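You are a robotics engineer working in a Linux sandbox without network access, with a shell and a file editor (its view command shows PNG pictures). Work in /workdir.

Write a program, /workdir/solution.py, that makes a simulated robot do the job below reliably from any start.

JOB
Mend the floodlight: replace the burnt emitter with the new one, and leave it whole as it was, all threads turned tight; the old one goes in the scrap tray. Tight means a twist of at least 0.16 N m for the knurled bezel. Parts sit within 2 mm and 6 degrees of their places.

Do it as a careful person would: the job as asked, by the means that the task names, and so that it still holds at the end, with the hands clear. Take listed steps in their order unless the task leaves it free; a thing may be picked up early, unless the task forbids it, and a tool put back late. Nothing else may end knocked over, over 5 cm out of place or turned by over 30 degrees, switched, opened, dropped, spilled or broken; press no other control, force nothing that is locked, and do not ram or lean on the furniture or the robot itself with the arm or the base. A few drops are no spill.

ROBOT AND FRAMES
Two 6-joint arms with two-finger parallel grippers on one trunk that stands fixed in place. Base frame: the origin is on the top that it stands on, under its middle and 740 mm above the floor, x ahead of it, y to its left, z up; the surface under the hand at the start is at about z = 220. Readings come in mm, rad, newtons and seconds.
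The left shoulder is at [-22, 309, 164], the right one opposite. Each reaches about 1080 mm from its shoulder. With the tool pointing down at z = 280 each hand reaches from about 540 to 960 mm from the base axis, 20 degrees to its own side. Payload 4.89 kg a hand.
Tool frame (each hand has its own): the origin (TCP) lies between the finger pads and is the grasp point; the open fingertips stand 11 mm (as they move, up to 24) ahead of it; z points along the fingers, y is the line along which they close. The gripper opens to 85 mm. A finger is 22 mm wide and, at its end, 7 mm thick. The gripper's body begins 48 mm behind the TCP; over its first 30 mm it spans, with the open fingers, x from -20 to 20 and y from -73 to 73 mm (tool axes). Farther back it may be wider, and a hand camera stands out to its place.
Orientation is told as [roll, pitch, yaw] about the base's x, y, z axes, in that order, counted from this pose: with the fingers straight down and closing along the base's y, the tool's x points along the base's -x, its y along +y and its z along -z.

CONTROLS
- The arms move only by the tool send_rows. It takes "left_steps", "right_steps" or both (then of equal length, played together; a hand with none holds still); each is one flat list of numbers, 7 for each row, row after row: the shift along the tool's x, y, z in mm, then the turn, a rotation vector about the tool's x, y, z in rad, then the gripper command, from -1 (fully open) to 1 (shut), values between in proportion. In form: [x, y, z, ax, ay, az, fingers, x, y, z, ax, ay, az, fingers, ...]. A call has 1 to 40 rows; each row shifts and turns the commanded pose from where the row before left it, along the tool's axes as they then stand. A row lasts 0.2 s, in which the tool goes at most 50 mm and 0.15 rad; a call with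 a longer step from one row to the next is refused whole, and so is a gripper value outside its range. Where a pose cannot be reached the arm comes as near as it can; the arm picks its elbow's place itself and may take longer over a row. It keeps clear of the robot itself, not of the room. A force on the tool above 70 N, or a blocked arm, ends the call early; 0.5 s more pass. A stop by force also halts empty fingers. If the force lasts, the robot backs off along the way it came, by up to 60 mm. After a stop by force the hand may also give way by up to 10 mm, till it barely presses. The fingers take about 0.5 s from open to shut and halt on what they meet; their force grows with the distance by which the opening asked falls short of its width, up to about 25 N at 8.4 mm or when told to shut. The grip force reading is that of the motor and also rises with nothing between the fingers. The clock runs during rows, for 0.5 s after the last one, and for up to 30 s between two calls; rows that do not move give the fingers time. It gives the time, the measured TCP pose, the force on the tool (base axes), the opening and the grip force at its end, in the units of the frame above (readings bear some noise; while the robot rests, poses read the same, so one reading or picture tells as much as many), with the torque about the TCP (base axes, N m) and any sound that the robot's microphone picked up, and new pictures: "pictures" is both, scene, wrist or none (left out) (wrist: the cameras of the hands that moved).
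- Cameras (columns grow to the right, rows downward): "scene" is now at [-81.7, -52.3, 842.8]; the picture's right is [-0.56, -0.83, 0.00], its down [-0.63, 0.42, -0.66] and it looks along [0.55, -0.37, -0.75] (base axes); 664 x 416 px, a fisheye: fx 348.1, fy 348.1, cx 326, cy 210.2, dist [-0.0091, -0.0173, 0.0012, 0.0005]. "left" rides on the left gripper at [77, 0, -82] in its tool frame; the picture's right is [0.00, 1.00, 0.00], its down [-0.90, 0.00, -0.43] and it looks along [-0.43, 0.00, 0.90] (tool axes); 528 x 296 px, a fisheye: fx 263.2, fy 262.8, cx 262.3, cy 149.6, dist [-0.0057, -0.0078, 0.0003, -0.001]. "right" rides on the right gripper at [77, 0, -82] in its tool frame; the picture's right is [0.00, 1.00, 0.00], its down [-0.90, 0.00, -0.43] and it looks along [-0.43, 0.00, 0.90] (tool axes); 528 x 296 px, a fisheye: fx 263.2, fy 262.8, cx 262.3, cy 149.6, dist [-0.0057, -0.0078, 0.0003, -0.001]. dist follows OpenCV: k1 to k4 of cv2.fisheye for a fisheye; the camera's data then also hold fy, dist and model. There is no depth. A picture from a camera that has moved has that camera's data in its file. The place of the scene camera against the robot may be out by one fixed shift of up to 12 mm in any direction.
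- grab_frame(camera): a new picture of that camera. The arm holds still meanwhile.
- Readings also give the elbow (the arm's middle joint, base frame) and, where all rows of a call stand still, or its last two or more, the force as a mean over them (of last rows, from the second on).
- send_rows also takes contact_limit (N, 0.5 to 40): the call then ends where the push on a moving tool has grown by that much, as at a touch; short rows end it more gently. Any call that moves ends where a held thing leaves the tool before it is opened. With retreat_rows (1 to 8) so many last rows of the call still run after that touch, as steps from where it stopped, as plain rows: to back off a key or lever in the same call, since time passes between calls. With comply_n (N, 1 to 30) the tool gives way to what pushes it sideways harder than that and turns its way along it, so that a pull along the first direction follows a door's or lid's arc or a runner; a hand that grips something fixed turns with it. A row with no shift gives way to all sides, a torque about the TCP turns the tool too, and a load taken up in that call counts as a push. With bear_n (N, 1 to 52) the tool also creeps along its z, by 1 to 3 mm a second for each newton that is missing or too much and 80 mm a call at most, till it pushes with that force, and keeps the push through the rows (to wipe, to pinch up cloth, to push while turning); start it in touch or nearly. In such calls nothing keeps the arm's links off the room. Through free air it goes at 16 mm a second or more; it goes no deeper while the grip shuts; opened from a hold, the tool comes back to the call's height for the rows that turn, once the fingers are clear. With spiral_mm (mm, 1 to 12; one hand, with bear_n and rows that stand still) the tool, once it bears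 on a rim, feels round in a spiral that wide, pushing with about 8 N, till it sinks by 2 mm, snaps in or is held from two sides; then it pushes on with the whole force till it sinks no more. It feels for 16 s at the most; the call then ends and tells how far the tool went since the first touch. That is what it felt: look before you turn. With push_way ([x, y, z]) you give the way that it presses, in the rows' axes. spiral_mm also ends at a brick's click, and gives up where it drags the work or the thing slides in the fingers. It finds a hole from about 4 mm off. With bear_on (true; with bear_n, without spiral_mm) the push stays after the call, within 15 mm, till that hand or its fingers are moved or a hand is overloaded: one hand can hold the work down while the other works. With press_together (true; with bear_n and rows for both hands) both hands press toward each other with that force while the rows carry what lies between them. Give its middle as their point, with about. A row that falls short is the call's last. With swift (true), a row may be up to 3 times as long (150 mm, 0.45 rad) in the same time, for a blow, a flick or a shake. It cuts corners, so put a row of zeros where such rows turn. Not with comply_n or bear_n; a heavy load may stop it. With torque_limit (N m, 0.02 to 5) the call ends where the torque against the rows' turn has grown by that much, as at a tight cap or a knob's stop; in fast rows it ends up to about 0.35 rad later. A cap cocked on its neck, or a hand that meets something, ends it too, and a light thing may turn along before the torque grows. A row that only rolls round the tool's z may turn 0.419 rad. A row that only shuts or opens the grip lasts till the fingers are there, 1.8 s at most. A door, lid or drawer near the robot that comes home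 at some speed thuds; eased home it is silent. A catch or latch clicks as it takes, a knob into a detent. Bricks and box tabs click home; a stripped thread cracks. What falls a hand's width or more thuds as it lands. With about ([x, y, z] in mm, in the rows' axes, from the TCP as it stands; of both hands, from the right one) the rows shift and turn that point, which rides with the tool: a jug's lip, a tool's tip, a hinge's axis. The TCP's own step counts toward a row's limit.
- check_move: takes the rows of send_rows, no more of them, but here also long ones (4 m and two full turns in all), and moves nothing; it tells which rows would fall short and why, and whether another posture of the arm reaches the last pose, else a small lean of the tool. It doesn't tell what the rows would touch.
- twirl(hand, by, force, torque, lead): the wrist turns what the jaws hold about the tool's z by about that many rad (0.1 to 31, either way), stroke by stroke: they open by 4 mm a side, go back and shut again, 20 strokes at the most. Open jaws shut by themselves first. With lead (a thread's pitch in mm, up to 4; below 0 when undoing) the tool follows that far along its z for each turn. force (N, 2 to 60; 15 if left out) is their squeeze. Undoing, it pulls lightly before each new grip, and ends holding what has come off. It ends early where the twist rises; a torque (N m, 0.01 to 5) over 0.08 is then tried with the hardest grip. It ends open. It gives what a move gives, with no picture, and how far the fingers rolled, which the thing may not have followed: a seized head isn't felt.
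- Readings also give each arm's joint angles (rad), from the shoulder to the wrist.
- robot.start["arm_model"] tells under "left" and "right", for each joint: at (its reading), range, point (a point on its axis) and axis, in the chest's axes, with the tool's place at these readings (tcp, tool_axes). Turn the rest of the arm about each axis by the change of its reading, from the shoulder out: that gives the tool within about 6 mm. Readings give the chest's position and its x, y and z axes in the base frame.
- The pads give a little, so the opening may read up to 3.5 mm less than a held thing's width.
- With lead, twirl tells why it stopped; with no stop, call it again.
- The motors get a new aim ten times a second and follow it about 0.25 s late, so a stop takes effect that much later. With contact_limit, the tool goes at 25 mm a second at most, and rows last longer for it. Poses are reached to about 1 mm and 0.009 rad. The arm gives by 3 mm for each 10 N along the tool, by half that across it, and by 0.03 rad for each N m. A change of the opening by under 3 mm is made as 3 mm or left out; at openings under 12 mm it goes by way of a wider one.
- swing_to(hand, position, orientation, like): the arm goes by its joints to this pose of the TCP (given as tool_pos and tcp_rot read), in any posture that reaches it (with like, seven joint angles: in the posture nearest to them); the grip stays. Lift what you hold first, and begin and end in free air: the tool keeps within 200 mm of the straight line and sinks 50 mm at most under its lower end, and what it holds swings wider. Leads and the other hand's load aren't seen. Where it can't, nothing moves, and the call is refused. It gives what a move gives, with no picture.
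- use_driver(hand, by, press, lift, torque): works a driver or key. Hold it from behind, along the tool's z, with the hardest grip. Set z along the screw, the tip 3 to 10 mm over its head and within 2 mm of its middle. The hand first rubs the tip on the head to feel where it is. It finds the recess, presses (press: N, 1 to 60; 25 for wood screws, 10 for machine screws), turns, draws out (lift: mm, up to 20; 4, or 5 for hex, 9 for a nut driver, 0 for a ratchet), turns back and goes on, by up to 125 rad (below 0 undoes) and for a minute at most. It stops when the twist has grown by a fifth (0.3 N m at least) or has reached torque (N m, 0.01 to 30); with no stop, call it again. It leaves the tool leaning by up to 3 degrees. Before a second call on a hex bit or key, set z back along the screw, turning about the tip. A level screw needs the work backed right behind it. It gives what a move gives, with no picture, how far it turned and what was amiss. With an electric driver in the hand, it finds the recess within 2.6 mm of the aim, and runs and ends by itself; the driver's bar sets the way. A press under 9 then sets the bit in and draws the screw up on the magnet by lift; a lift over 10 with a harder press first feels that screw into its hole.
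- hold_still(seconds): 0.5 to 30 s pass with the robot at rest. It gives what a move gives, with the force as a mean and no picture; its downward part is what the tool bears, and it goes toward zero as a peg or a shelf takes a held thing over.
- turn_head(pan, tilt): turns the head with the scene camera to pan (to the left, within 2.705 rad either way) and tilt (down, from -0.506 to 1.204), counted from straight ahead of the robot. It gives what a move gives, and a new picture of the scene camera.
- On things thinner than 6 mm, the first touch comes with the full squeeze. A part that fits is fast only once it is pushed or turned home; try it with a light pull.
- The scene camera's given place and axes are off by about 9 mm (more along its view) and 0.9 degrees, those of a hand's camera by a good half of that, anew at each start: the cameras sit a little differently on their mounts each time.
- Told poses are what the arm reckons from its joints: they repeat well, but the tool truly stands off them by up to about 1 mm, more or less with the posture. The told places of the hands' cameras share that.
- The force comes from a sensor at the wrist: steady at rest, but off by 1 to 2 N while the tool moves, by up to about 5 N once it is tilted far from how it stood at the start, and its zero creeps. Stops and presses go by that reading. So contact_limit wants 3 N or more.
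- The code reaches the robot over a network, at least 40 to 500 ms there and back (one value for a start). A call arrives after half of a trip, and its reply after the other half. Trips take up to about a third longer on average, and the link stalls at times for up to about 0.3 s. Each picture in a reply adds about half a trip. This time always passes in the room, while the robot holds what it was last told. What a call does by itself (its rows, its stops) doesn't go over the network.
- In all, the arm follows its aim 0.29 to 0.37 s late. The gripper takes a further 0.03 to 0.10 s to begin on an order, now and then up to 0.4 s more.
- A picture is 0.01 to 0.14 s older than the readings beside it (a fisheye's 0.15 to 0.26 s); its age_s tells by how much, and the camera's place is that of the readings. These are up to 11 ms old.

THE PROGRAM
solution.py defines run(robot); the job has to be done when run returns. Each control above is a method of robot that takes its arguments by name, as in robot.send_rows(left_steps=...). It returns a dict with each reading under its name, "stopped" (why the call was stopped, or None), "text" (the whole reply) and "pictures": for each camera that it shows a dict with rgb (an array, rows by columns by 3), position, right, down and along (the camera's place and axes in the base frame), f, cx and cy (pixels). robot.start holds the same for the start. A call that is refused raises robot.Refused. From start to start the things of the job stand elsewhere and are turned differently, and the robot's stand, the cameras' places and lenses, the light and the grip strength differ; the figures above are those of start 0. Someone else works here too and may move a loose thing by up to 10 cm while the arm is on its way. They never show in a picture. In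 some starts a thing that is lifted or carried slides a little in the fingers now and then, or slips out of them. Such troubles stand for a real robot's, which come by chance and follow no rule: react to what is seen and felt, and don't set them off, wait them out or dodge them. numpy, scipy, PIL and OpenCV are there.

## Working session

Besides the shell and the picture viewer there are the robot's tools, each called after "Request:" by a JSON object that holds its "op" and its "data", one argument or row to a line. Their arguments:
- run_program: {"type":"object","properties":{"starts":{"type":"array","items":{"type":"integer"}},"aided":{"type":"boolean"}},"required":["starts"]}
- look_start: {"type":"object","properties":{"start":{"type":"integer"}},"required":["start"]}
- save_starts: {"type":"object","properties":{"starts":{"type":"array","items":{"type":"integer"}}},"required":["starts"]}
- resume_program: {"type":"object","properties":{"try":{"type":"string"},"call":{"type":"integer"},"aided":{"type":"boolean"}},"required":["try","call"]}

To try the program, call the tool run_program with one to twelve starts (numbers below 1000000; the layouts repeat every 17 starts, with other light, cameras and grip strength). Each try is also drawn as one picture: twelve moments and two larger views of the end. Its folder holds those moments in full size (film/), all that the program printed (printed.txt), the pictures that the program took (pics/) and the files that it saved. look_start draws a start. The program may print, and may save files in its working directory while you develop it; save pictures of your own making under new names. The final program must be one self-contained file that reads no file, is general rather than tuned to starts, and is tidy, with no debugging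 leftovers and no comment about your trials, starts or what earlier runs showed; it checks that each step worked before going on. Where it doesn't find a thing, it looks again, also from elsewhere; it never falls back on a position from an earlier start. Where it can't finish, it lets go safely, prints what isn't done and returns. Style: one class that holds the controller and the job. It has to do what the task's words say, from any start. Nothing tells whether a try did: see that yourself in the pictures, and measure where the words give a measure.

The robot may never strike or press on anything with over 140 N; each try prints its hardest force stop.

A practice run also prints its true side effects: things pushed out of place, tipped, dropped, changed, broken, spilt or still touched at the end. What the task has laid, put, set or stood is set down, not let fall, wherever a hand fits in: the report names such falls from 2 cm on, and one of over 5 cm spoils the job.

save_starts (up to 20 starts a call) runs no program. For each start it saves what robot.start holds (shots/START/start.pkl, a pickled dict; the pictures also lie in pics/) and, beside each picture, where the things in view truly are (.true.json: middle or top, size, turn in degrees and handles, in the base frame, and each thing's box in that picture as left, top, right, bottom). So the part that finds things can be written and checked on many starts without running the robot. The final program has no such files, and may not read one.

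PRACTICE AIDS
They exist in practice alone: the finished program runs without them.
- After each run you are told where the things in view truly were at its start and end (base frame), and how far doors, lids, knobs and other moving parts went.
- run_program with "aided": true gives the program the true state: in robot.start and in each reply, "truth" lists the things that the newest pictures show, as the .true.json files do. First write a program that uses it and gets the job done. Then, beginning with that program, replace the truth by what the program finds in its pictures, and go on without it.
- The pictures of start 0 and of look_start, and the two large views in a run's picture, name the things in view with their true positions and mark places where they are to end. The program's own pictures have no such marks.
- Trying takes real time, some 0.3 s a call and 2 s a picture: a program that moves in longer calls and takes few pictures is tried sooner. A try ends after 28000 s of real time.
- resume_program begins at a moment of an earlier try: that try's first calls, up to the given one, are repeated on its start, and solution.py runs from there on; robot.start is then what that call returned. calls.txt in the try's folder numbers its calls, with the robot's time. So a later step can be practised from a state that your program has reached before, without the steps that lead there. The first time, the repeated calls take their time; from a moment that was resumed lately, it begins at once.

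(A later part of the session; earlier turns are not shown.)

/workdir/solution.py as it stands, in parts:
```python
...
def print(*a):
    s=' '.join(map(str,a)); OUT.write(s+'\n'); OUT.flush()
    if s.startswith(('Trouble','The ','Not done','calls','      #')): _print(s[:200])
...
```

View /workdir/runs/087_start39/film.png

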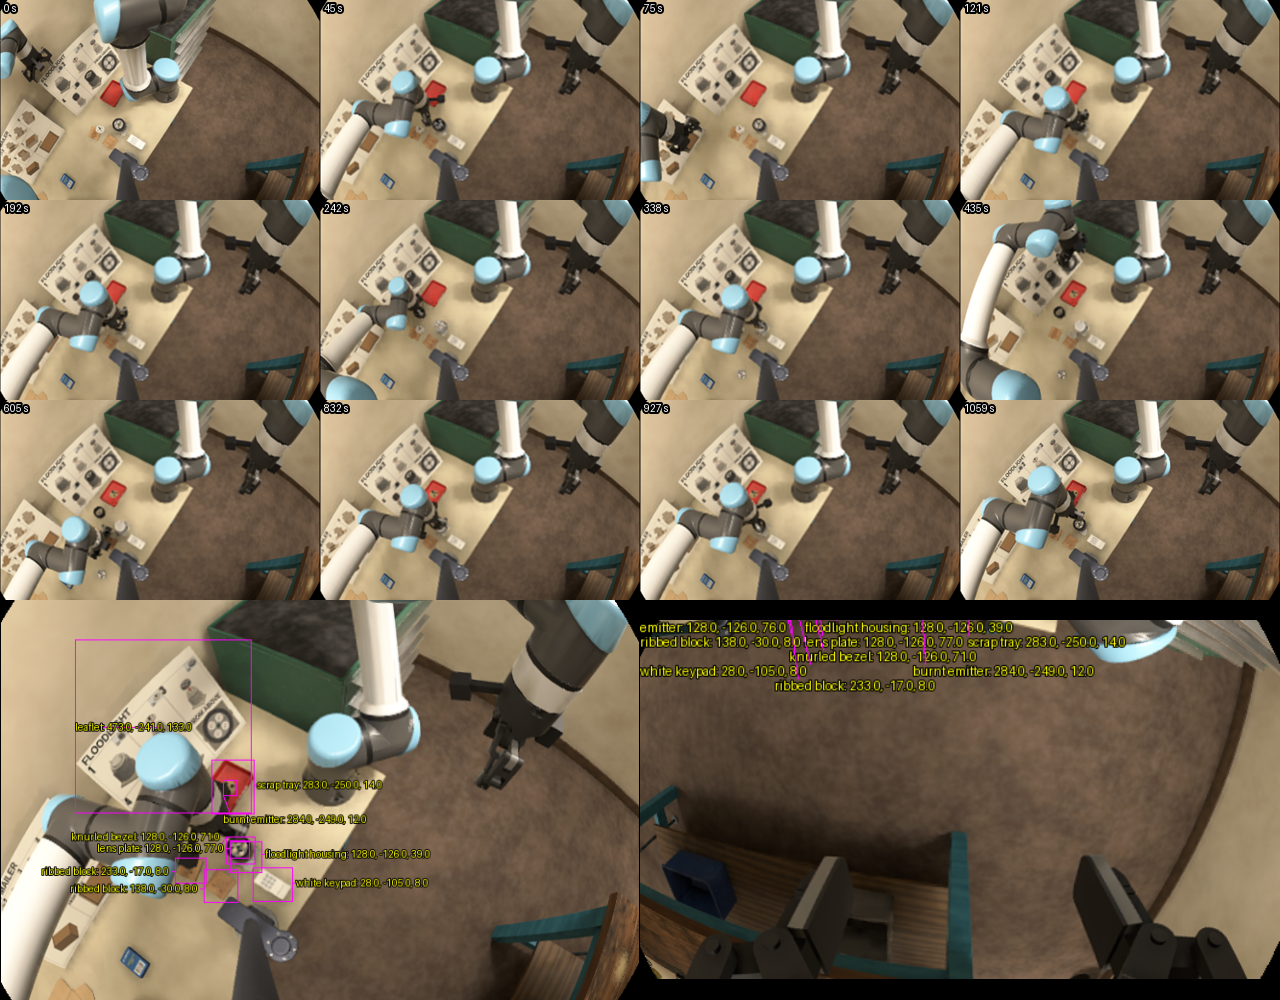

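```bash
cd /workdir; ./build.sh; cp -r src src_v87; python3 - <<'E'
import ast,re,collections
s=open('solution.py').read(); t=ast.parse(s)
names=[n.name for n in ast.walk(t) if isinstance(n,(ast.FunctionDef,ast.ClassDef))]
for n in t.body:
    if isinstance(n,ast.Assign):
        for x in n.targets: names+=[y.id for y in ast.walk(x) if isinstance(y,ast.Name)]
    if isinstance(n,(ast.Import,ast.ImportFrom)): names+=[a.asname or a.name for a in n.names]
print('unused',[n for n in names if len(re.findall(r'\b'+n+r'\b',s))<2])
print('classes',[n.name for n in ast.walk(t) if isinstance(n,ast.ClassDef)])
print('long',[(i+1,len(l)) for i,l in enumerate(s.split('\n')) if len(l)>120])
print(re.findall(r'.*(?:truth|open\(|pickle|start \d|trial).*',s))
E
cat src/a_geometry.py src/b_shapes.py src/c_vision.py
```

```text
1419 solution.py
unused ['__init__']
classes ['FloodlightRepair']
long []
[]
"""Mends the floodlight with the left arm, guided by the left hand's camera.

Lengths are in mm, angles in rad, forces in N. Poses are 4 x 4 matrices in the base frame.
A part's frame has its origin in the middle of its underside, z along its axis and x along
the line through the two pins.
"""

from collections import namedtuple
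from itertools import product

import cv2
import numpy as np
from scipy import ndimage
from scipy.optimize import least_squares
from scipy.spatial.transform import Rotation

# ---------------------------------------------------------------------------- poses

DOWN = np.diag([-1.0, 1.0, -1.0, 1.0])
WRIST_MIDDLE = -1.4  # the yaw in the middle of the left wrist's range over the bench
PITCHES = (-0.5, 1.12)  # between these the camera and the wrist stay clear of the bench


def rigid(position=(0, 0, 0), turn=(0, 0, 0)):
    pose = np.eye(4)
    pose[:3, :3] = Rotation.from_rotvec(turn).as_matrix()
    pose[:3, 3] = position
    return pose


def standing(x, y, z, yaw=0.0):
    return rigid((x, y, z), (0, 0, yaw))


def hand_at(x, y, z, yaw, pitch=0.0):
    """A tool pose with the fingers down; a positive pitch raises the camera's side."""
    return standing(x, y, z, yaw) @ rigid(turn=(0, pitch, 0)) @ DOWN


def raised(pose, height):
    return rigid((0, 0, height)) @ pose


def backed(tool, gap):
    """The tool pose, drawn back along the fingers."""
    return tool @ rigid((0, 0, -gap))


def inverse(pose):
    return np.linalg.inv(pose)


def apply(pose, points):
    return np.asarray(points) @ pose[:3, :3].T + pose[:3, 3]


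def turn_of(pose):
    return Rotation.from_matrix(pose[:3, :3]).as_rotvec()


def wrap(angle, period=2 * np.pi):
    return (angle + period / 2) % period - period / 2


def yaw_of(pose):
    return np.arctan2(pose[1, 0] - pose[0, 1], pose[0, 0] + pose[1, 1])


def tilt_of(pose):
    return np.arccos(np.clip(pose[2, 2], -1, 1))


def apart(a, b):
    """The level distance between two poses."""
    return np.linalg.norm(a[:2, 3] - b[:2, 3])


def tool_numbers(tool):
    """A tool pose as position, lean and yaw, which blend without winding up the wrist."""
    yaw = WRIST_MIDDLE + wrap(yaw_of(tool @ DOWN) - WRIST_MIDDLE)
    lean = turn_of(tool @ DOWN @ standing(0, 0, 0, -yaw))
    return np.array([*tool[:3, 3], *lean[:2], yaw])


def tool_from(numbers):
    return rigid(numbers[:3], (*numbers[3:5], 0)) @ hand_at(0, 0, 0, numbers[5])


def levelled(tool):
    """The tool pose with its fingers turned straight down."""
    return tool_from(tool_numbers(tool) * (1, 1, 1, 0, 0, 1))


def pitch_of(up):
    """The tool's pitch at which this direction in the tool's frame points up."""
    return np.arctan2(up[0], -up[2])


def between(start, goal, step, angle):
    """The tool poses after start up to goal, at most a step and an angle from each other."""
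    a, b = tool_numbers(start), tool_numbers(goal)
    count = int(max(np.linalg.norm((b - a)[:3]) / step, np.linalg.norm((b - a)[3:]) / angle)) + 1
    return [tool_from(numbers) for numbers in np.linspace(a, b, count + 1)[1:]]


def rows_through(poses):
    """The shift and turn from each pose to the next, along the tool's axes."""
    steps = [inverse(a) @ b for a, b in zip(poses, poses[1:])]
    return [[*step[:3, 3], *turn_of(step)] for step in steps]


# ---------------------------------------------------------------------------- shapes

# edges: rows of point and direction. solids: upright tubes (x, y, inner, outer, bottom, top)
# that hide edges; their outlines count as edges too.
Shape = namedtuple("Shape", "edges solids")


def circle(radius, z, x=0.0, y=0.0):
    angles = np.linspace(0, 2 * np.pi, int(10 + 2.6 * radius), endpoint=False)
    cos, sin, zero = np.cos(angles), np.sin(angles), 0 * angles
    return np.column_stack([x + radius * cos, y + radius * sin, z + zero, -sin, cos, zero])


def line(start, end, gap=2.0):
    along = np.subtract(end, start)
    length = np.linalg.norm(along)
    count = int(length / gap) + 1
    points = start + np.outer((np.arange(count) + 0.5) / count, along)
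    return np.column_stack([points, np.tile(along / length, (count, 1))])


def rectangle(x0, x1, y0, y1, z):
    corners = [(x0, y0, z), (x1, y0, z), (x1, y1, z), (x0, y1, z)]
    return np.vstack([line(corners[i - 1], corners[i]) for i in range(4)])


def stacked(*layers):
    """One shape made of (shape, height) pairs."""
    return Shape(np.vstack([shape.edges + (0, 0, z, 0, 0, 0) for shape, z in layers]),
                 np.vstack([shape.solids + (0, 0, 0, 0, z, z) for shape, z in layers]))


PINS = [(17.0, 0.0), (-17.0, 0.0)]
LEDS = list(product((9.55, -9.55), repeat=2))
ORANGE_CHIP = (-4.0, 19.3, 3.6)

HOUSING_SHAPE = Shape(
    np.vstack([rectangle(-32.8, 32.8, -27.8, 27.8, 1.5),
               rectangle(30.5, 32.5, -10.5, 10.5, 40), rectangle(-32.5, -30.5, -10.5, 10.5, 40),
               circle(29, 53), circle(25.1, 64), circle(19.5, 69.5),
               *[circle(1.35, 77.2, *pin) for pin in PINS]]),
    np.array([(0, 0, 0, 29, 6, 53), (0, 0, 0, 25.1, 53, 64), (0, 0, 0, 19.5, 64, 69.5),
              *[(*pin, 0, 1.35, 69.5, 77.2) for pin in PINS]]))
EMITTER_SHAPE = Shape(
    np.vstack([circle(23, 3), circle(23, 0), circle(3.9, 15), *[circle(3.55, 3.4, *led) for led in LEDS],
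               *[circle(1.9, z, *pin) for pin in PINS for z in (0, 3)]]),
    np.array([(0, 0, 0, 23, 0, 3), (0, 0, 0, 3.9, 3, 15)]))
LENS_SHAPE = Shape(
    np.vstack([circle(24, 11), circle(24, 0), circle(4.6, 11), circle(4.6, 0),
               *[circle(1.9, 11, *pin) for pin in PINS], *[circle(7.75, 11, *led) for led in LEDS]]),
    np.array([(0, 0, 0, 24, 0, 11)]))
BEZEL_SHAPE = Shape(
    np.vstack([circle(22, 31.5), circle(29.7, 31.5), circle(29.7, 0), circle(26, 0)]),
    np.array([(0, 0, 26, 29.7, 0, 28), (0, 0, 22, 29.7, 28, 31.5)]))

# seat: the height of its underside on the housing. width: where the fingers take it from above.
# depth: the TCP's height over its underside in that grip. waist: the height of a grip across its rim.
Part = namedtuple("Part", "name radius height seat width depth waist")
HOUSING = Part("housing", 44, 78, 0, 0, 0, 0)
BURNT = Part("burnt emitter", 23, 15, 69.5, 8, 29, 1.5)
NEW = Part("new emitter", 23, 15, 69.5, 8, 29, 1.5)
LENS = Part("lens plate", 24, 11, 72.5, 48, 23, 5.5)
BEZEL = Part("bezel", 30, 32, 56, 60, 28, 22)
SHAPES = {HOUSING: HOUSING_SHAPE, BURNT: EMITTER_SHAPE, NEW: EMITTER_SHAPE,
          LENS: LENS_SHAPE, BEZEL: BEZEL_SHAPE}


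def visible_edges(shape, eye):
    """The edges and outlines of a shape that show from a point in its frame."""
    edges = [shape.edges]
    for x, y, _, radius, bottom, top in shape.solids:
        way = np.arctan2(eye[1] - y, eye[0] - x)
        spread = np.arccos(min(radius / (np.hypot(eye[0] - x, eye[1] - y) + 1e-6), 1))
        if spread > 0.5 and top - bottom > 5:
            for angle in (way - spread, way + spread):
                foot = (x + radius * np.cos(angle), y + radius * np.sin(angle))
                edges.append(line((*foot, bottom), (*foot, top), 3.0 if radius > 5 else 1.3))
    edges = np.vstack(edges)
    points, rays = edges[:, :3], eye - edges[:, :3] + 1e-9
    hidden = np.zeros(len(edges), bool)
    for x, y, inner, outer, bottom, top in shape.solids:
        ends = (np.array([[bottom + 0.3], [top - 0.3]]) - points[:, 2]) / rays[:, 2]
        first, last = np.maximum(ends.min(0), 0), np.minimum(ends.max(0), 1)
        offset, level = points[:, :2] - (x, y), rays[:, :2]
        nearest = np.clip(-(offset * level).sum(1) / (level * level).sum(1), first, last)
        radii = np.linalg.norm(offset + np.array([nearest, first, last])[..., None] * level, axis=2)
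        hidden |= (last > first) & (radii[0] < outer - 0.3) & (radii[1:].max(0) > inner + 0.3)
    return edges[~hidden]


def fingertip(opening):
    """How far the fingertips stand ahead of the TCP."""
    return np.sqrt(57 ** 2 - (opening / 2 - 6) ** 2) - 33


def box(xs, ys, zs):
    return np.array(list(product(*[np.linspace(*ends, 4) for ends in (xs, ys, zs)])))


def finger_boxes(opening):
    tip, half = fingertip(opening), opening / 2
    boxes = [box((-11, 11), (half, half + 8), (tip - 38, tip)),
             box((-11, 11), (half + 2, half + 17), (tip - 50, tip - 22)),
             box((-16, 16), (half, half + 32), (-70, tip - 46))]
    return boxes + [points * (1, -1, 1) for points in boxes]


def hand_points(opening):
    palm, camera = box((-38, 38), (-45, 45), (-150, -75)), box((45, 100), (-45, 45), (-110, -62))
    return np.vstack(finger_boxes(opening) + [palm, camera])


def wrist_points(tool, arm_base):
    """Points around the three joints of the wrist, in the base frame."""
    joint = apply(tool, (0, 0, -242))
    x, y = joint[:2] - arm_base[:2]
    bearing = np.arctan2(y, x) + 134 / np.hypot(x, y)
    axle = np.array([-np.sin(bearing), np.cos(bearing), 0])
    link = np.cross(axle, tool[:3, 2])
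    link *= 100 / np.linalg.norm(link)
    return np.vstack([joint + offset + box(*3 * [(-50, 50)]) for offset in (0, link, link + 127 * axle)])


def body_points(part):
    return SHAPES[part].edges[::2, :3]


def middle_of(part, pose):
    return apply(pose, (0, 0, part.height / 2))


def resting(part, pose, place):
    """The part turned as in that pose, with its middle over the place and its lowest point on it."""
    lowest = apply(pose, body_points(part))[:, 2].min()
    return rigid(place - np.array([*middle_of(part, pose)[:2], lowest])) @ pose


# ---------------------------------------------------------------------------- vision

# camera: its pose (x right, y down, z along). lines: the direction of the edge at each pixel,
# as a doubled angle. clear: 1 at the pixels that the hand doesn't cover.
View = namedtuple("View", "camera optics image lines clear")


def project(view, points):
    local = (points - view.camera[:3, 3]) @ view.camera[:3, :3]
    across = np.hypot(local[..., 0], local[..., 1]) + 1e-9
    angle = np.arctan2(across, local[..., 2])
    focal, centre, distortion = view.optics
    bent = angle * np.polyval([*distortion[::-1], 1], np.minimum(angle, 1.5) ** 2)
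    return local[..., :2] * (bent / across)[..., None] * focal + centre


def pixel_rates(view, points):
    """How the pixel of each point moves with it, per mm along the base's axes."""
    return np.stack([project(view, points + 0.5 * way) - project(view, points - 0.5 * way)
                     for way in np.eye(3)], axis=-1)


def sample(image, pixels):
    pixels = pixels.astype(np.float32)
    return cv2.remap(image, pixels[..., 0], pixels[..., 1], cv2.INTER_LINEAR)


def faint(colours):
    """The contrast per pixel that grain and soft shadows reach at these colours."""
    return 3.0 + 0.025 * colours.mean(-1)


def edge_directions(image):
    down, right = np.gradient(image, axis=(0, 1))
    xx, yy, xy = (right * right).sum(-1), (down * down).sum(-1), (right * down).sum(-1)
    return np.dstack([xx - yy, 2 * xy]) / (xx + yy + faint(image) ** 2)[..., None]


def make_view(picture, mount):
    camera = np.eye(4)
    camera[:3] = np.column_stack([picture[key] for key in ("right", "down", "along", "position")])
    optics = (np.array([picture["f"], picture.get("fy", picture["f"])]),
              np.array([picture["cx"], picture["cy"]]), list(picture.get("dist", [0])))
    image = cv2.GaussianBlur(picture["rgb"].astype(np.float32), (0, 0), 0.7)
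    return View(camera @ mount, optics, image, edge_directions(image), np.ones(image.shape[:2], np.float32))


def remounted(views, mount):
    return [view._replace(camera=view.camera @ mount) for view in views]


def covered(view, clouds, margin=3):
    """The view without its border and without what the hulls of these point clouds hide."""
    free = np.ones_like(view.clear)
    for points in clouds:
        cv2.fillConvexPoly(free, cv2.convexHull(project(view, points).astype(np.int32)), 0)
    free = cv2.erode(free, np.ones((2 * margin + 1, 2 * margin + 1), np.uint8), borderValue=0)
    return view._replace(lines=view.lines * free[..., None], clear=view.clear * free)


def edges_in(view, shape, pose):
    """The points, pixels and pixel normals of the shape's edges that the view should show."""
    edges = visible_edges(shape, apply(inverse(pose), view.camera[:3, 3]))
    points = apply(pose, edges[:, :3])
    pixels = project(view, points)
    along = project(view, points + 0.1 * edges[:, 3:] @ pose[:3, :3].T) - pixels
    normals = along[:, ::-1] * (1, -1) / (np.linalg.norm(along, axis=1, keepdims=True) + 1e-9)
    shown = sample(view.clear, pixels[None])[0] > 0.99
    return points[shown], pixels[shown], normals[shown]


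def doubled(normals):
    return np.column_stack([normals[:, 0] ** 2 - normals[:, 1] ** 2, 2 * normals.prod(1)])


def scores(views, shape, pose, shifts):
    """For each small shift of the pose, how well the pictures bear out the edges (up to 1)."""
    total, count = np.zeros(len(shifts)), 0
    for view in views:
        points, pixels, normals = edges_in(view, shape, pose)
        if len(points):
            moved = pixels + np.einsum("nij,kj->kni", pixel_rates(view, points), shifts)
            total += np.einsum("kni,ni->k", sample(view.lines, moved), doubled(normals))
            count += len(points)
    return total / max(count, 0.4 * len(shape.edges))


def support(views, shape, pose):
    return scores(views, shape, pose, np.zeros((1, 3)))[0]


def evidence(views, shape, pose):
    """Grows with the length of the edges that the pictures bear out, and shrinks with that of the rest."""
    return (support(views, shape, pose) - 0.25) * sum(len(edges_in(view, shape, pose)[0]) for view in views)


def likeness(views, shape, pose):
    """Like the support, with edges of each direction counting alike, so that no straight line passes."""
    total, count = np.zeros(4), np.full(4, 4.0)
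    for view in views:
        _, pixels, normals = edges_in(view, shape, pose)
        if len(pixels):
            ways = (np.arctan2(*normals.T) * 4 / np.pi // 1 % 4).astype(int)
            total += np.bincount(ways, (sample(view.lines, pixels[None])[0] * doubled(normals)).sum(1), 4)
            count += np.bincount(ways, minlength=4)
    return np.sort(total / count)[:2].mean()


def best_poses(views, shape, poses, span, step):
    """Each pose at its best level shift within the span, the best first."""
    ticks = np.arange(-(span // step), span // step + 1) * step
    shifts = np.array(list(product(ticks, ticks, [0])))
    blurred = []
    for view in views:
        blur = 0.5 * step * view.optics[0][0] / np.linalg.norm((view.camera - poses[0])[:3, 3])
        blurred.append(view._replace(lines=cv2.GaussianBlur(view.lines, (0, 0), blur)))
    table = np.array([scores(blurred, shape, pose, shifts) for pose in poses])
    return [rigid(shifts[table[i].argmax()]) @ poses[i] for i in np.argsort(-table.max(1))]


def edge_offsets(view, pixels, normals, reach):
    """How far along each normal the nearest clear edge lies, and how clear it is."""
    steps = np.arange(-reach - 1, reach + 1.1, 0.25)
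    profile = sample(view.image, pixels[:, None] + steps[:, None] * normals[:, None])
    slope = np.linalg.norm(profile[:, 4:] - profile[:, :-4], axis=2)
    before, middle, after, steps = slope[:, :-2], slope[:, 1:-1], slope[:, 2:], steps[3:-3]
    peaks = middle * ((middle >= before) & (middle > after))
    best = np.arange(len(pixels)), (peaks * np.exp(-(steps / reach) ** 2)).argmax(1)
    fine = (before - after)[best] / np.minimum((before + after - 2 * middle)[best], -1e-6)
    contrast = (peaks[best] / (1.5 * faint(profile.mean(1)))) ** 2
    return steps[best[1]] + 0.125 * np.clip(fine, -1, 1), contrast / (1 + contrast)


def fit(views, shape, pose, leeway, mount_leeway=(0, 0), reaches=(4, 3, 2, 2, 1.5, 1.5)):
    """Fits a shape's pose to the edges in the views, and the camera's mount if that has leeway.

    leeway tells how far the pose may be out: level, in height, in tilt and in yaw;
    mount_leeway in place and in angle. Gives the pose and the correction of the mount.
    """
    spread = np.concatenate([np.repeat(leeway, (2, 1, 2, 1)), np.repeat(mount_leeway, 3)])
    stiffness = 1 / (spread + 1e-6) ** 2
    change, mount = np.zeros(12), np.eye(4)
    for reach in reaches:
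        measured = []
        for view in remounted(views, mount):
            points, pixels, normals = edges_in(view, shape, pose)
            if len(points):
                rate = np.einsum("ni,nij->nj", normals, pixel_rates(view, points))
                eye, axes = view.camera[:3, 3], view.camera[:3, :3]
                measured.append(np.column_stack([
                    rate, np.cross(points - pose[:3, 3], rate),
                    -rate @ axes, -np.cross(points - eye, rate) @ axes,
                    *edge_offsets(view, pixels, normals, reach)]))
        if not measured:
            break
        measured = np.vstack(measured)
        rates, offsets, clarity = measured[:, :12], measured[:, 12], measured[:, 13]
        step = np.zeros(12)
        for _ in range(8):
            weighted = rates.T * clarity / (1 + ((offsets - rates @ step) / (0.3 * reach)) ** 2)
            step = np.linalg.solve(weighted @ rates + np.diag(stiffness),
                                   weighted @ offsets - stiffness * change)
        change += step
        pose = rigid(pose[:3, 3] + step[:3], step[3:6]) @ rigid(turn=turn_of(pose))
        mount = mount @ rigid(step[6:9], step[9:])
    return pose, mount


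STANDING = (5, 0.3, 0, 0.2)  # the leeway of a thing that stands flat at a known height
LYING = (5, 5, 0.2, 0.2)  # of a thing in any pose
SEATED = (1, 2, 0.03, 0.05)  # of a part on the housing
HELD = (1.5, 0.2, 0.02, 0.1)  # of a part in the fingers


def spins(pose, count=18):
    return [pose @ standing(0, 0, 0, yaw) for yaw in np.arange(count) * np.pi / count]


def best_fit(views, shape, poses, leeway):
    fitted = [fit(views, shape, pose, leeway)[0] for pose in poses]
    return max(fitted, key=lambda pose: support(views, shape, pose))


def match_standing(views, shape, guess, span):
    """The pose of a shape that stands within the span of the guess, at the guess's height."""
    pose = best_poses(views, shape, spins(guess, 6), span, 3.0)[0]
    return best_fit(views, shape, best_poses(views, shape, spins(pose), 3, 1.5)[:4], STANDING)


def resting_poses(part, place, tilts):
    """Poses of a part that rests on or just over that point, tilted by these degrees in any direction."""
    poses = []
    for tilt in np.radians(tilts):
        count = int(22 * np.sin(tilt)) + 1
        for way in np.arange(count) * 2 * np.pi / count:
            pose = resting(part, rigid(turn=tilt * np.array([np.cos(way), np.sin(way), 0])), place)
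            poses += [raised(pose, gap) for gap in (1, 9, 17)]
    return poses


def match_lying(views, part, place):
    """The pose of a part that lies near the place, any way up, flat or leaning on something."""
    shape = SHAPES[part]
    points, ways = shape.edges[:, :3], shape.edges[:, 3:]
    coaxial = shape._replace(edges=shape.edges[np.abs((points * ways).sum(1)) < 1e-6])
    found = []
    for tilts in ((0, 15, 30), (50, 70, 90, 110, 130), (150, 165, 180)):
        rough = best_poses(views, coaxial, resting_poses(part, place, tilts), 18, 3.0)[:6]
        rough = [fit(views, coaxial, pose, LYING)[0] for pose in rough]
        found += [fit(views, shape, best_poses(views, shape, spins(pose), 0, 2.0)[0], LYING)[0] for pose in rough]
    return max(found, key=lambda pose: evidence(views, shape, pose))


def match_held(view, shape, guess):
    """The pose of an upright part in the fingers, which may have slid a little from the guess."""
    guesses = [guess @ standing(0, 0, 0, yaw) for yaw in (0, -0.12, 0.12)]
    return best_fit([view], shape, [guess, best_poses([view], shape, guesses, 6, 1.5)[0]], HELD)


def calibrate(views, shape, guess):
    """The correction of the camera's mount that makes all views agree on one standing shape."""
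    points = shape.edges[::10, :3]
    seen = []
    for view in views:
        alone = best_poses([view], shape, [guess], 21, 1.5)[0]
        seen.append(project(view, apply(fit([view], shape, alone, (5, 3, 0.02, 0.03))[0], points)))

    def misses(values):
        moved = apply(guess @ standing(*values[6:8], 0, values[8]), points)
        mount = rigid(values[:3], values[3:6] / 100)
        return np.concatenate([(project(view, moved) - pixels).ravel()
                               for view, pixels in zip(remounted(views, mount), seen)] + [0.3 * values[:6]])

    values = least_squares(misses, np.zeros(9), loss="soft_l1").x
    mount = rigid(values[:3], values[3:6] / 100)
    views = remounted(views, mount)
    pose = match_standing(views, shape, guess @ standing(*values[6:8], 0, values[8]), 3)
    return mount @ fit(views, shape, standing(*pose[:2, 3], 0, yaw_of(pose)), (5, 0, 0, 0.2), (5, 0.02))[1]


def colour_at(views, pose, points):
    """The mean colour at these points of a part, over the views that show them."""
    colours = []
    for view in views:
        pixels = project(view, apply(pose, points))[None]
        colours.append(sample(view.image, pixels)[sample(view.clear, pixels) > 0.99])
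    return np.vstack(colours + [np.zeros((1, 3))]).sum(0) / max(sum(map(len, colours)), 1)


def by_its_mark(views, pose):
    """An emitter's pose, half turned if need be, so that its one orange chip lies toward +y."""
    both = [pose, pose @ standing(0, 0, 0, np.pi)]
    return max(both, key=lambda turned: colour_at(views, turned, [ORANGE_CHIP]) @ (1, 0, -1))


def nearest_half_turn(pose, earlier):
    """Of the two poses that look alike, the one that is turned like the earlier one."""
    return pose if pose[:3, 0] @ earlier[:3, 0] >= 0 else pose @ standing(0, 0, 0, np.pi)


def stub_is_gone(before, after, lens):
    """Whether the emitter's green stub, which shows in the lens plate's middle, stayed behind in a lift."""
    cap = np.vstack([circle(radius, 11.5)[:, :3] for radius in (0.8, 1.8, 2.6)])
    pixels = project(before, apply(fit([before], LENS_SHAPE, lens, HELD)[0], cap))[None]
    first, second = (sample(view.image, pixels).mean((0, 1)) for view in (before, after))
    green, left = np.array([first, second]) @ (-0.5, 1, -0.5)
    return left < min(0.6 * green, green - 2.5) or second[1] + 4 < 0.7 * (first[1] + 4)
```

Request:
{"op": "run_program", "data": {
  "starts": [110,111,112,113,114]
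}}

```text
start 110: the program ran to its end; ended at 794 s after 479 calls; force stops 0; side effects: none; picture: runs/088_start110/film.png
truly, at the start (base frame, mm): floodlight housing middle [160.0, -125.0, 39.0], turned -43.0 degrees; emitter middle [83.0, -286.0, 8.0], turned -108.0 degrees; lens plate middle [160.0, -125.0, 78.0], turned -43.0 degrees; knurled bezel middle [160.0, -125.0, 72.0], turned -43.0 degrees; burnt emitter middle [160.0, -125.0, 77.0], turned -43.0 degrees; flood scrap top [236.0, -298.0, 4.0], turned -114.0 degrees; leaflet middle [460.0, -276.0, 133.0], turned -90.0 degrees; ribbed block middle [248.0, -30.0, 8.0], turned -90.0 degrees; leaflet middle [487.0, 290.0, 133.0], turned -90.0 degrees; scrap tray middle [236.0, -298.0, 14.0], turned -114.0 degrees
truly, at the end (base frame, mm): floodlight housing middle [163.0, -127.0, 39.0], turned -43.0 degrees; emitter middle [164.0, -127.0, 76.0], turned -44.0 degrees; lens plate middle [164.0, -127.0, 77.0], turned -43.0 degrees; knurled bezel middle [163.0, -127.0, 71.0], turned -139.0 degrees; burnt emitter middle [237.0, -298.0, 12.0], turned -42.0 degrees; flood scrap top [236.0, -298.0, 4.0], turned -114.0 degrees; ribbed block middle [138.0, -30.0, 8.0], turned -90.0 degrees; ribbed block middle [248.0, -30.0, 8.0], turned -90.0 degrees; white keypad middle [28.0, -105.0, 8.0], turned -89.0 degrees; scrap tray middle [236.0, -298.0, 14.0], turned -114.0 degrees; leaflet middle [460.0, -276.0, 133.0], turned -90.0 degrees
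truly, parts that move: brown mailer right inner wall turns from 90 (shut) to 0 (open) degrees: 0 at the start, 0 to 0 on the way, 0 at the end
The bezel took 0.50 N m.
The floodlight is mended.

start 111: the program ran to its end; ended at 792 s after 443 calls; force stops 0; side effects: none; picture: runs/088_start111/film.png
truly, at the start (base frame, mm): floodlight housing middle [183.0, -237.0, 39.0], turned -126.0 degrees; emitter middle [179.0, 52.0, 8.0], turned 89.0 degrees; lens plate middle [183.0, -237.0, 78.0], turned -126.0 degrees; knurled bezel middle [183.0, -237.0, 72.0], turned -126.0 degrees; burnt emitter middle [183.0, -237.0, 77.0], turned -126.0 degrees; flood scrap top [251.0, -425.0, 4.0], turned -101.0 degrees; leaflet middle [483.0, -228.0, 133.0], turned -90.0 degrees; scrap tray middle [251.0, -425.0, 14.0], turned -101.0 degrees; top tool cabinet drawer middle [251.0, -900.0, 132.0], slid to 0.0 (shut 0.0, open 375.0); ribbed block middle [248.0, -30.0, 8.0], turned -90.0 degrees; second tool cabinet drawer middle [251.0, -900.0, 39.0], slid to 0.0 (shut 0.0, open 375.0); leaflet middle [487.0, 290.0, 133.0], turned -90.0 degrees
truly, at the end (base frame, mm): floodlight housing middle [181.0, -237.0, 39.0], turned -129.0 degrees; emitter middle [181.0, -238.0, 76.0], turned -129.0 degrees; lens plate middle [181.0, -238.0, 77.0], turned -129.0 degrees; knurled bezel middle [181.0, -237.0, 71.0], turned 122.0 degrees; burnt emitter middle [251.0, -425.0, 12.0], turned -123.0 degrees; flood scrap top [251.0, -425.0, 4.0], turned -101.0 degrees; white keypad middle [28.0, -105.0, 8.0], turned -89.0 degrees; scrap tray middle [251.0, -425.0, 14.0], turned -101.0 degrees; ribbed block middle [248.0, -30.0, 8.0], turned -90.0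 degrees; ribbed block middle [145.0, 1.0, 8.0], turned -96.0 degrees; leaflet middle [483.0, -228.0, 133.0], turned -90.0 degrees
truly, parts that move: top tool cabinet drawer slides from 0 (shut) to 375 (open) mm: 0 at the start, 0 to 0 on the way, 0 at the end; second tool cabinet drawer slides from 0 (shut) to 375 (open) mm: 0 at the start, 0 to 0 on the way, 0 at the end; brown mailer right inner wall turns from 90 (shut) to 0 (open) degrees: 0 at the start, 0 to 0 on the way, 0 at the end; brown mailer right wall top turns from 90 (shut) to 0 (open) degrees: 0 at the start, 0 to 0 on the way, 0 at the end
The bezel took 0.45 N m.
The floodlight is mended.

start 112: the program ran to its end; ended at 774 s after 443 calls; force stops 0; side effects: none; picture: runs/088_start112/film.png
truly, at the start (base frame, mm): floodlight housing middle [224.0, -222.0, 39.0], turned -148.0 degrees; emitter middle [195.0, -117.0, 8.0], turned 40.0 degrees; lens plate middle [224.0, -222.0, 78.0], turned -148.0 degrees; knurled bezel middle [224.0, -222.0, 72.0], turned -148.0 degrees; burnt emitter middle [224.0, -222.0, 77.0], turned -148.0 degrees; flood scrap top [231.0, -397.0, 4.0], turned -83.0 degrees; leaflet middle [463.0, -211.0, 133.0], turned -89.0 degrees; scrap tray middle [231.0, -397.0, 14.0], turned -83.0 degrees; leaflet middle [487.0, 290.0, 133.0], turned -90.0 degrees; ribbed block middle [248.0, -30.0, 8.0], turned -90.0 degrees; top tool cabinet drawer middle [251.0, -900.0, 132.0], slid to 0.0 (shut 0.0, open 375.0)
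truly, at the end (base frame, mm): floodlight housing middle [223.0, -224.0, 39.0], turned -149.0 degrees; emitter middle [223.0, -225.0, 76.0], turned -149.0 degrees; lens plate middle [223.0, -225.0, 77.0], turned -149.0 degrees; knurled bezel middle [223.0, -224.0, 71.0], turned 146.0 degrees; burnt emitter middle [233.0, -397.0, 12.0], turned -148.0 degrees; flood scrap top [231.0, -397.0, 4.0], turned -83.0 degrees; leaflet middle [463.0, -211.0, 133.0], turned -89.0 degrees; scrap tray middle [231.0, -397.0, 14.0], turned -83.0 degrees; ribbed block middle [248.0, -30.0, 8.0], turned -90.0 degrees; ribbed block middle [138.0, -30.0, 8.0], turned -90.0 degrees; white keypad middle [28.0, -105.0, 8.0], turned -89.0 degrees
truly, parts that move: top tool cabinet drawer slides from 0 (shut) to 375 (open) mm: 0 at the start, 0 to 0 on the way, 0 at the end
The bezel took 0.47 N m.
The floodlight is mended.

start 113: the program ran to its end; ended at 841 s after 503 calls; force stops 0; side effects: none; picture: runs/088_start113/film.png
truly, at the start (base frame, mm): floodlight housing middle [186.0, -135.0, 39.0], turned -92.0 degrees; emitter middle [156.0, -301.0, 8.0], turned 16.0 degrees; lens plate middle [186.0, -135.0, 78.0], turned -92.0 degrees; knurled bezel middle [186.0, -135.0, 72.0], turned -92.0 degrees; burnt emitter middle [186.0, -135.0, 77.0], turned -92.0 degrees; flood scrap top [280.0, -317.0, 4.0], turned -74.0 degrees; leaflet middle [471.0, -198.0, 133.0], turned -87.0 degrees; ribbed block middle [248.0, -30.0, 8.0], turned -90.0 degrees; leaflet middle [487.0, 290.0, 133.0], turned -90.0 degrees; scrap tray middle [280.0, -317.0, 14.0], turned -74.0 degrees; ribbed block middle [138.0, -30.0, 8.0], turned -90.0 degrees; top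 tool cabinet drawer middle [251.0, -900.0, 132.0], slid to 0.0 (shut 0.0, open 375.0)
truly, at the end (base frame, mm): floodlight housing middle [187.0, -135.0, 39.0], turned -93.0 degrees; emitter middle [187.0, -135.0, 76.0], turned -92.0 degrees; lens plate middle [187.0, -135.0, 77.0], turned -93.0 degrees; knurled bezel middle [187.0, -135.0, 71.0], turned 176.0 degrees; burnt emitter middle [280.0, -317.0, 12.0], turned -91.0 degrees; flood scrap top [280.0, -317.0, 4.0], turned -74.0 degrees; ribbed block middle [138.0, -30.0, 8.0], turned -90.0 degrees; ribbed block middle [248.0, -30.0, 8.0], turned -90.0 degrees; white keypad middle [28.0, -105.0, 8.0], turned -89.0 degrees; scrap tray middle [280.0, -317.0, 14.0], turned -74.0 degrees; leaflet middle [471.0, -198.0, 133.0], turned -87.0 degrees
truly, parts that move: top tool cabinet drawer slides from 0 (shut) to 375 (open) mm: 0 at the start, 0 to 0 on the way, 0 at the end; brown mailer right inner wall turns from 90 (shut) to 0 (open) degrees: 0 at the start, 0 to 0 on the way, 0 at the end; brown mailer right back ear turns from 90 (shut) to 0 (open) degrees: 0 at the start, 0 to 0 on the way, 0 at the end; brown mailer right lid wing turns from 90 (shut) to 0 (open) degrees: 0 at the start, 0 to 0 on the way, 0 at the end; brown mailer right front ear turns from 90 (shut) to 0 (open) degrees: -0 at the start, -0 to -0 on the way, -0 at the end; brown mailer right wall top turns from 90 (shut) to 0 (open) degrees: 0 at the start, 0 to 0 on the way, 0 at the end; brown mailer right outer wall turns from 90 (shut) to 0 (open) degrees: -0 at the start, -0 to -0 on the way, -0 at the end
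Trouble: the bezel slipped out of the fingers.
The bezel took 0.54 N m.
The floodlight is mended.

start 114: the program ran to its end; ended at 756 s after 443 calls; force stops 0; side effects: none; picture: runs/088_start114/film.png
truly, at the start (base frame, mm): floodlight housing middle [167.0, -182.0, 39.0], turned -168.0 degrees; emitter middle [145.0, -69.0, 13.0], turned -57.0 degrees; lens plate middle [167.0, -182.0, 78.0], turned -168.0 degrees; knurled bezel middle [167.0, -182.0, 72.0], turned -168.0 degrees; burnt emitter middle [167.0, -182.0, 77.0], turned -168.0 degrees; flood scrap top [251.0, -368.0, 4.0], turned -90.0 degrees; leaflet middle [475.0, -175.0, 133.0], turned -88.0 degrees; ribbed block middle [248.0, -30.0, 8.0], turned -90.0 degrees; top tool cabinet drawer middle [251.0, -900.0, 132.0], slid to 0.0 (shut 0.0, open 375.0)
truly, at the end (base frame, mm): floodlight housing middle [170.0, -184.0, 39.0], turned -171.0 degrees; emitter middle [171.0, -184.0, 76.0], turned -171.0 degrees; lens plate middle [171.0, -184.0, 77.0], turned -171.0 degrees; knurled bezel middle [170.0, -184.0, 71.0], turned 103.0 degrees; burnt emitter middle [252.0, -369.0, 12.0], turned -167.0 degrees; flood scrap top [251.0, -368.0, 4.0], turned -90.0 degrees; white keypad middle [28.0, -105.0, 8.0], turned -89.0 degrees; ribbed block middle [131.0, -23.0, 8.0], turned -101.0 degrees; ribbed block middle [248.0, -30.0, 8.0], turned -90.0 degrees; scrap tray middle [251.0, -368.0, 14.0], turned -90.0 degrees; leaflet middle [475.0, -175.0, 133.0], turned -88.0 degrees
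truly, parts that move: top tool cabinet drawer slides from 0 (shut) to 375 (open) mm: 0 at the start, 0 to 0 on the way, 0 at the end
The bezel took 0.47 N m.
The floodlight is mended.
```

Request:
{"op": "run_program", "data": {
  "starts": [115,116,117,118,119]
}}

```text
start 115: the program ran to its end; ended at 822 s after 502 calls; force stops 0; side effects: none; picture: runs/089_start115/film.png
truly, at the start (base frame, mm): floodlight housing middle [134.0, -245.0, 39.0], turned -43.0 degrees; emitter middle [213.0, -90.0, 8.0], turned 154.0 degrees; lens plate middle [134.0, -245.0, 78.0], turned -43.0 degrees; knurled bezel middle [134.0, -245.0, 72.0], turned -43.0 degrees; burnt emitter middle [134.0, -245.0, 77.0], turned -43.0 degrees; flood scrap top [274.0, -371.0, 4.0], turned -91.0 degrees; leaflet middle [471.0, -259.0, 133.0], turned -89.0 degrees; ribbed block middle [257.0, -55.0, 8.0], turned -53.0 degrees; leaflet middle [487.0, 290.0, 133.0], turned -90.0 degrees; scrap tray middle [274.0, -371.0, 14.0], turned -91.0 degrees; ribbed block middle [169.0, -122.0, 8.0], turned -53.0 degrees
truly, at the end (base frame, mm): floodlight housing middle [138.0, -247.0, 39.0], turned -46.0 degrees; emitter middle [138.0, -248.0, 76.0], turned -46.0 degrees; lens plate middle [138.0, -248.0, 77.0], turned -46.0 degrees; knurled bezel middle [138.0, -247.0, 71.0], turned -159.0 degrees; burnt emitter middle [275.0, -370.0, 12.0], turned -44.0 degrees; ribbed block middle [169.0, -122.0, 8.0], turned -53.0 degrees; white keypad middle [28.0, -105.0, 8.0], turned -89.0 degrees; scrap tray middle [274.0, -371.0, 14.0], turned -91.0 degrees; ribbed block middle [257.0, -55.0, 8.0], turned -53.0 degrees; leaflet middle [471.0, -259.0, 133.0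], turned -89.0 degrees
truly, parts that move: brown mailer right inner wall turns from 90 (shut) to 0 (open) degrees: 0 at the start, 0 to 0 on the way, 0 at the end
The bezel took 0.51 N m.
The floodlight is mended.

start 116: the program ran to its end; ended at 738 s after 442 calls; force stops 0; side effects: none; picture: runs/089_start116/film.png
truly, at the start (base frame, mm): floodlight housing middle [199.0, -193.0, 39.0], turned -71.0 degrees; emitter middle [168.0, -101.0, 8.0], turned -15.0 degrees; lens plate middle [199.0, -193.0, 78.0], turned -71.0 degrees; knurled bezel middle [199.0, -193.0, 72.0], turned -71.0 degrees; burnt emitter middle [199.0, -193.0, 77.0], turned -71.0 degrees; flood scrap top [268.0, -406.0, 4.0], turned -61.0 degrees; leaflet middle [467.0, -206.0, 133.0], turned -91.0 degrees; leaflet middle [487.0, 290.0, 133.0], turned -90.0 degrees; ribbed block middle [248.0, -30.0, 8.0], turned -90.0 degrees; scrap tray middle [268.0, -406.0, 14.0], turned -61.0 degrees; ribbed block middle [138.0, -30.0, 8.0], turned -90.0 degrees
truly, at the end (base frame, mm): floodlight housing middle [200.0, -196.0, 39.0], turned -73.0 degrees; emitter middle [200.0, -196.0, 76.0], turned -73.0 degrees; lens plate middle [200.0, -196.0, 77.0], turned -73.0 degrees; knurled bezel middle [200.0, -196.0, 71.0], turned -158.0 degrees; burnt emitter middle [267.0, -404.0, 12.0], turned -71.0 degrees; flood scrap top [268.0, -406.0, 4.0], turned -61.0 degrees; ribbed block middle [248.0, -30.0, 8.0], turned -90.0 degrees; ribbed block middle [138.0, -30.0, 8.0], turned -90.0 degrees; white keypad middle [28.0, -105.0, 8.0], turned -89.0 degrees; leaflet middle [467.0, -206.0, 133.0], turned -91.0 degrees; scrap tray middle [268.0, -406.0,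 14.0], turned -61.0 degrees
The bezel took 0.48 N m.
The floodlight is mended.

start 117: the program ran to its end; ended at 827 s after 435 calls; force stops 0; side effects: none; picture: runs/089_start117/film.png
truly, at the start (base frame, mm): floodlight housing middle [160.0, -122.0, 39.0], turned -24.0 degrees; emitter middle [142.0, 34.0, 12.0], turned -179.0 degrees; lens plate middle [160.0, -122.0, 78.0], turned -24.0 degrees; knurled bezel middle [160.0, -122.0, 72.0], turned -24.0 degrees; burnt emitter middle [160.0, -122.0, 77.0], turned -24.0 degrees; flood scrap top [225.0, -304.0, 4.0], turned -65.0 degrees; leaflet middle [477.0, -233.0, 133.0], turned -90.0 degrees; ribbed block middle [248.0, -30.0, 8.0], turned -90.0 degrees; scrap tray middle [225.0, -304.0, 14.0], turned -65.0 degrees; leaflet middle [487.0, 290.0, 133.0], turned -90.0 degrees; ribbed block middle [138.0, -21.0, 8.0], turned -57.0 degrees
truly, at the end (base frame, mm): floodlight housing middle [162.0, -123.0, 39.0], turned -23.0 degrees; emitter middle [162.0, -124.0, 76.0], turned -23.0 degrees; lens plate middle [162.0, -123.0, 77.0], turned -23.0 degrees; knurled bezel middle [162.0, -123.0, 71.0], turned -87.0 degrees; burnt emitter middle [227.0, -303.0, 12.0], turned -24.0 degrees; flood scrap top [225.0, -304.0, 4.0], turned -65.0 degrees; ribbed block middle [139.0, -22.0, 8.0], turned -58.0 degrees; ribbed block middle [248.0, -30.0, 8.0], turned -90.0 degrees; white keypad middle [28.0, -105.0, 8.0], turned -89.0 degrees; scrap tray middle [225.0, -304.0, 14.0], turned -65.0 degrees; leaflet middle [477.0, -233.0, 133.0], turned -90.0 degrees
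truly, parts that move: brown mailer right inner wall turns from 90 (shut) to 0 (open) degrees: 0 at the start, 0 to 0 on the way, 0 at the end; brown mailer right wall top turns from 90 (shut) to 0 (open) degrees: 0 at the start, 0 to 0 on the way, 0 at the end; brown mailer right back ear turns from 90 (shut) to 0 (open) degrees: 0 at the start, 0 to 0 on the way, 0 at the end
The bezel took 0.46 N m.
The floodlight is mended.

start 118: the program ran to its end; ended at 930 s after 500 calls; force stops 0; side effects: none; picture: runs/089_start118/film.png
truly, at the start (base frame, mm): floodlight housing middle [179.0, -170.0, 39.0], turned -145.0 degrees; emitter middle [115.0, -54.0, 13.0], turned -86.0 degrees; lens plate middle [179.0, -170.0, 78.0], turned -145.0 degrees; knurled bezel middle [179.0, -170.0, 72.0], turned -145.0 degrees; burnt emitter middle [179.0, -170.0, 77.0], turned -145.0 degrees; flood scrap top [230.0, -401.0, 4.0], turned -87.0 degrees; leaflet middle [477.0, -195.0, 133.0], turned -91.0 degrees; ribbed block middle [248.0, -30.0, 8.0], turned -90.0 degrees; scrap tray middle [230.0, -401.0, 14.0], turned -87.0 degrees; ribbed block middle [121.0, -10.0, 8.0], turned -75.0 degrees; leaflet middle [487.0, 290.0, 133.0], turned -90.0 degrees
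truly, at the end (base frame, mm): floodlight housing middle [185.0, -172.0, 39.0], turned -148.0 degrees; emitter middle [185.0, -172.0, 76.0], turned -148.0 degrees; lens plate middle [185.0, -173.0, 77.0], turned -148.0 degrees; knurled bezel middle [185.0, -172.0, 71.0], turned 130.0 degrees; burnt emitter middle [233.0, -399.0, 12.0], turned -146.0 degrees; flood scrap top [230.0, -401.0, 4.0], turned -87.0 degrees; ribbed block middle [248.0, -30.0, 8.0], turned -90.0 degrees; white keypad middle [28.0, -105.0, 8.0], turned -89.0 degrees; ribbed block middle [121.0, -10.0, 8.0], turned -75.0 degrees; scrap tray middle [230.0, -401.0, 14.0], turned -87.0 degrees; leaflet middle [477.0, -195.0, 133.0], turned -91.0 degrees
Trouble: the bezel has been moved.
The bezel took 0.49 N m.
The floodlight is mended.

start 119: the program ran to its end; ended at 824 s after 486 calls; force stops 0; side effects: none; picture: runs/089_start119/film.png
truly, at the start (base frame, mm): floodlight housing middle [126.0, -208.0, 39.0], turned -70.0 degrees; emitter middle [129.0, 37.0, 13.0], turned 113.0 degrees; lens plate middle [126.0, -208.0, 78.0], turned -70.0 degrees; knurled bezel middle [126.0, -208.0, 72.0], turned -70.0 degrees; burnt emitter middle [126.0, -208.0, 77.0], turned -70.0 degrees; flood scrap top [283.0, -393.0, 4.0], turned -82.0 degrees; leaflet middle [479.0, -165.0, 133.0], turned -90.0 degrees; ribbed block middle [248.0, -30.0, 8.0], turned -90.0 degrees; scrap tray middle [283.0, -393.0, 14.0], turned -82.0 degrees; leaflet middle [487.0, 290.0, 133.0], turned -90.0 degrees; ribbed block middle [164.0, -4.0, 8.0], turned -90.0 degrees
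truly, at the end (base frame, mm): floodlight housing middle [128.0, -210.0, 39.0], turned -76.0 degrees; emitter middle [129.0, -210.0, 76.0], turned -77.0 degrees; lens plate middle [128.0, -210.0, 77.0], turned -75.0 degrees; knurled bezel middle [128.0, -210.0, 71.0], turned -170.0 degrees; burnt emitter middle [284.0, -393.0, 12.0], turned -69.0 degrees; flood scrap top [283.0, -393.0, 4.0], turned -82.0 degrees; white keypad middle [28.0, -105.0, 8.0], turned -89.0 degrees; ribbed block middle [164.0, -4.0, 8.0], turned -89.0 degrees; ribbed block middle [248.0, -30.0, 8.0], turned -90.0 degrees; scrap tray middle [283.0, -393.0, 14.0], turned -82.0 degrees; leaflet middle [479.0, -165.0, 133.0], turned -90.0 degrees
truly, parts that move: brown mailer right inner wall turns from 90 (shut) to 0 (open) degrees: 0 at the start, 0 to 0 on the way, 0 at the end; brown mailer right wall top turns from 90 (shut) to 0 (open) degrees: 0 at the start, 0 to 0 on the way, 0 at the end; brown mailer right outer wall turns from 90 (shut) to 0 (open) degrees: -0 at the start, -0 to -0 on the way, -0 at the end
The bezel took 0.46 N m.
The floodlight is mended.
```

View /workdir/runs/088_start113/film.png

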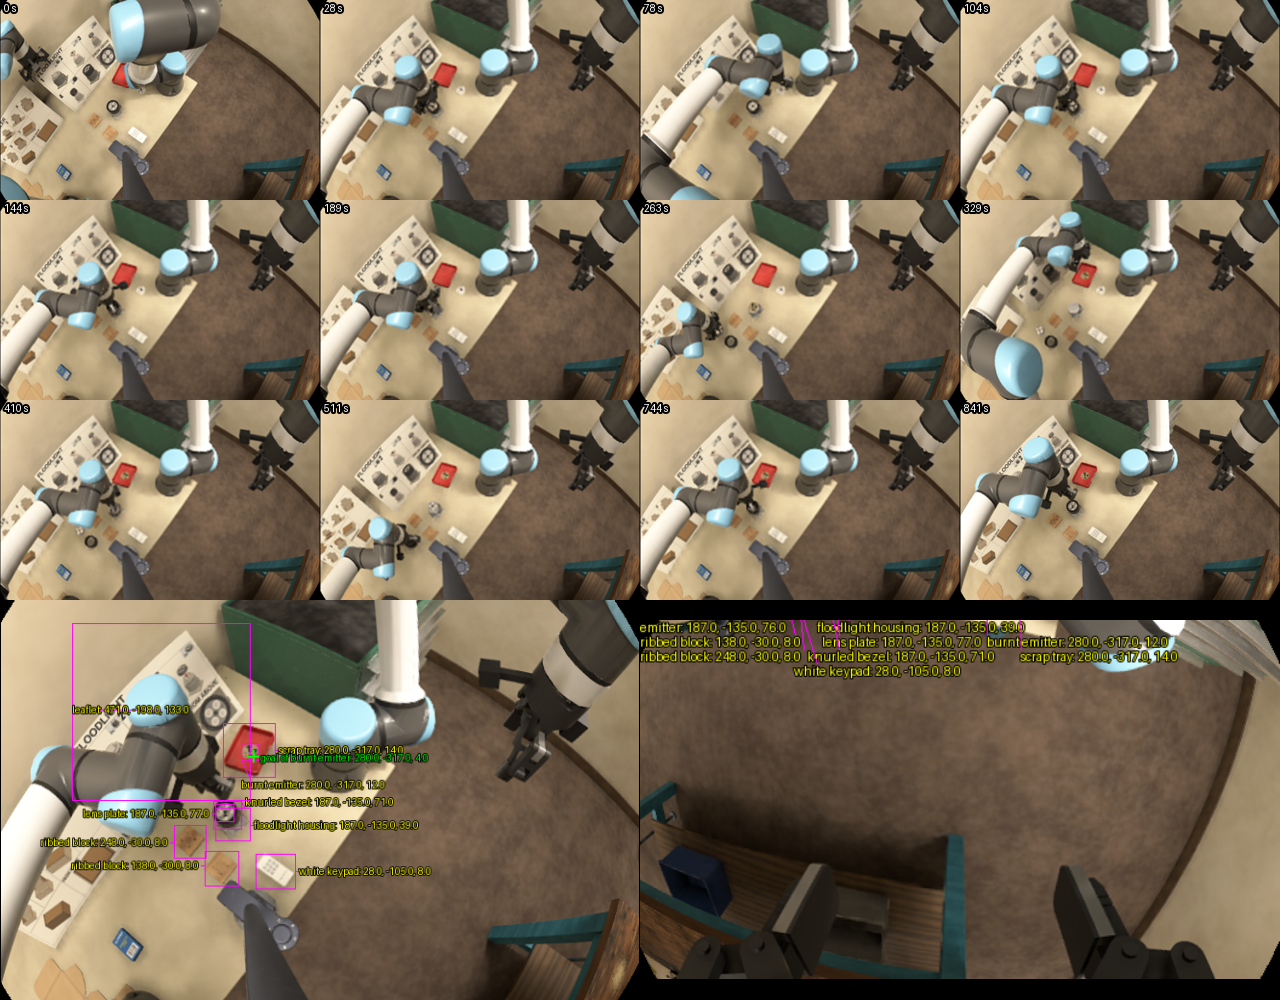

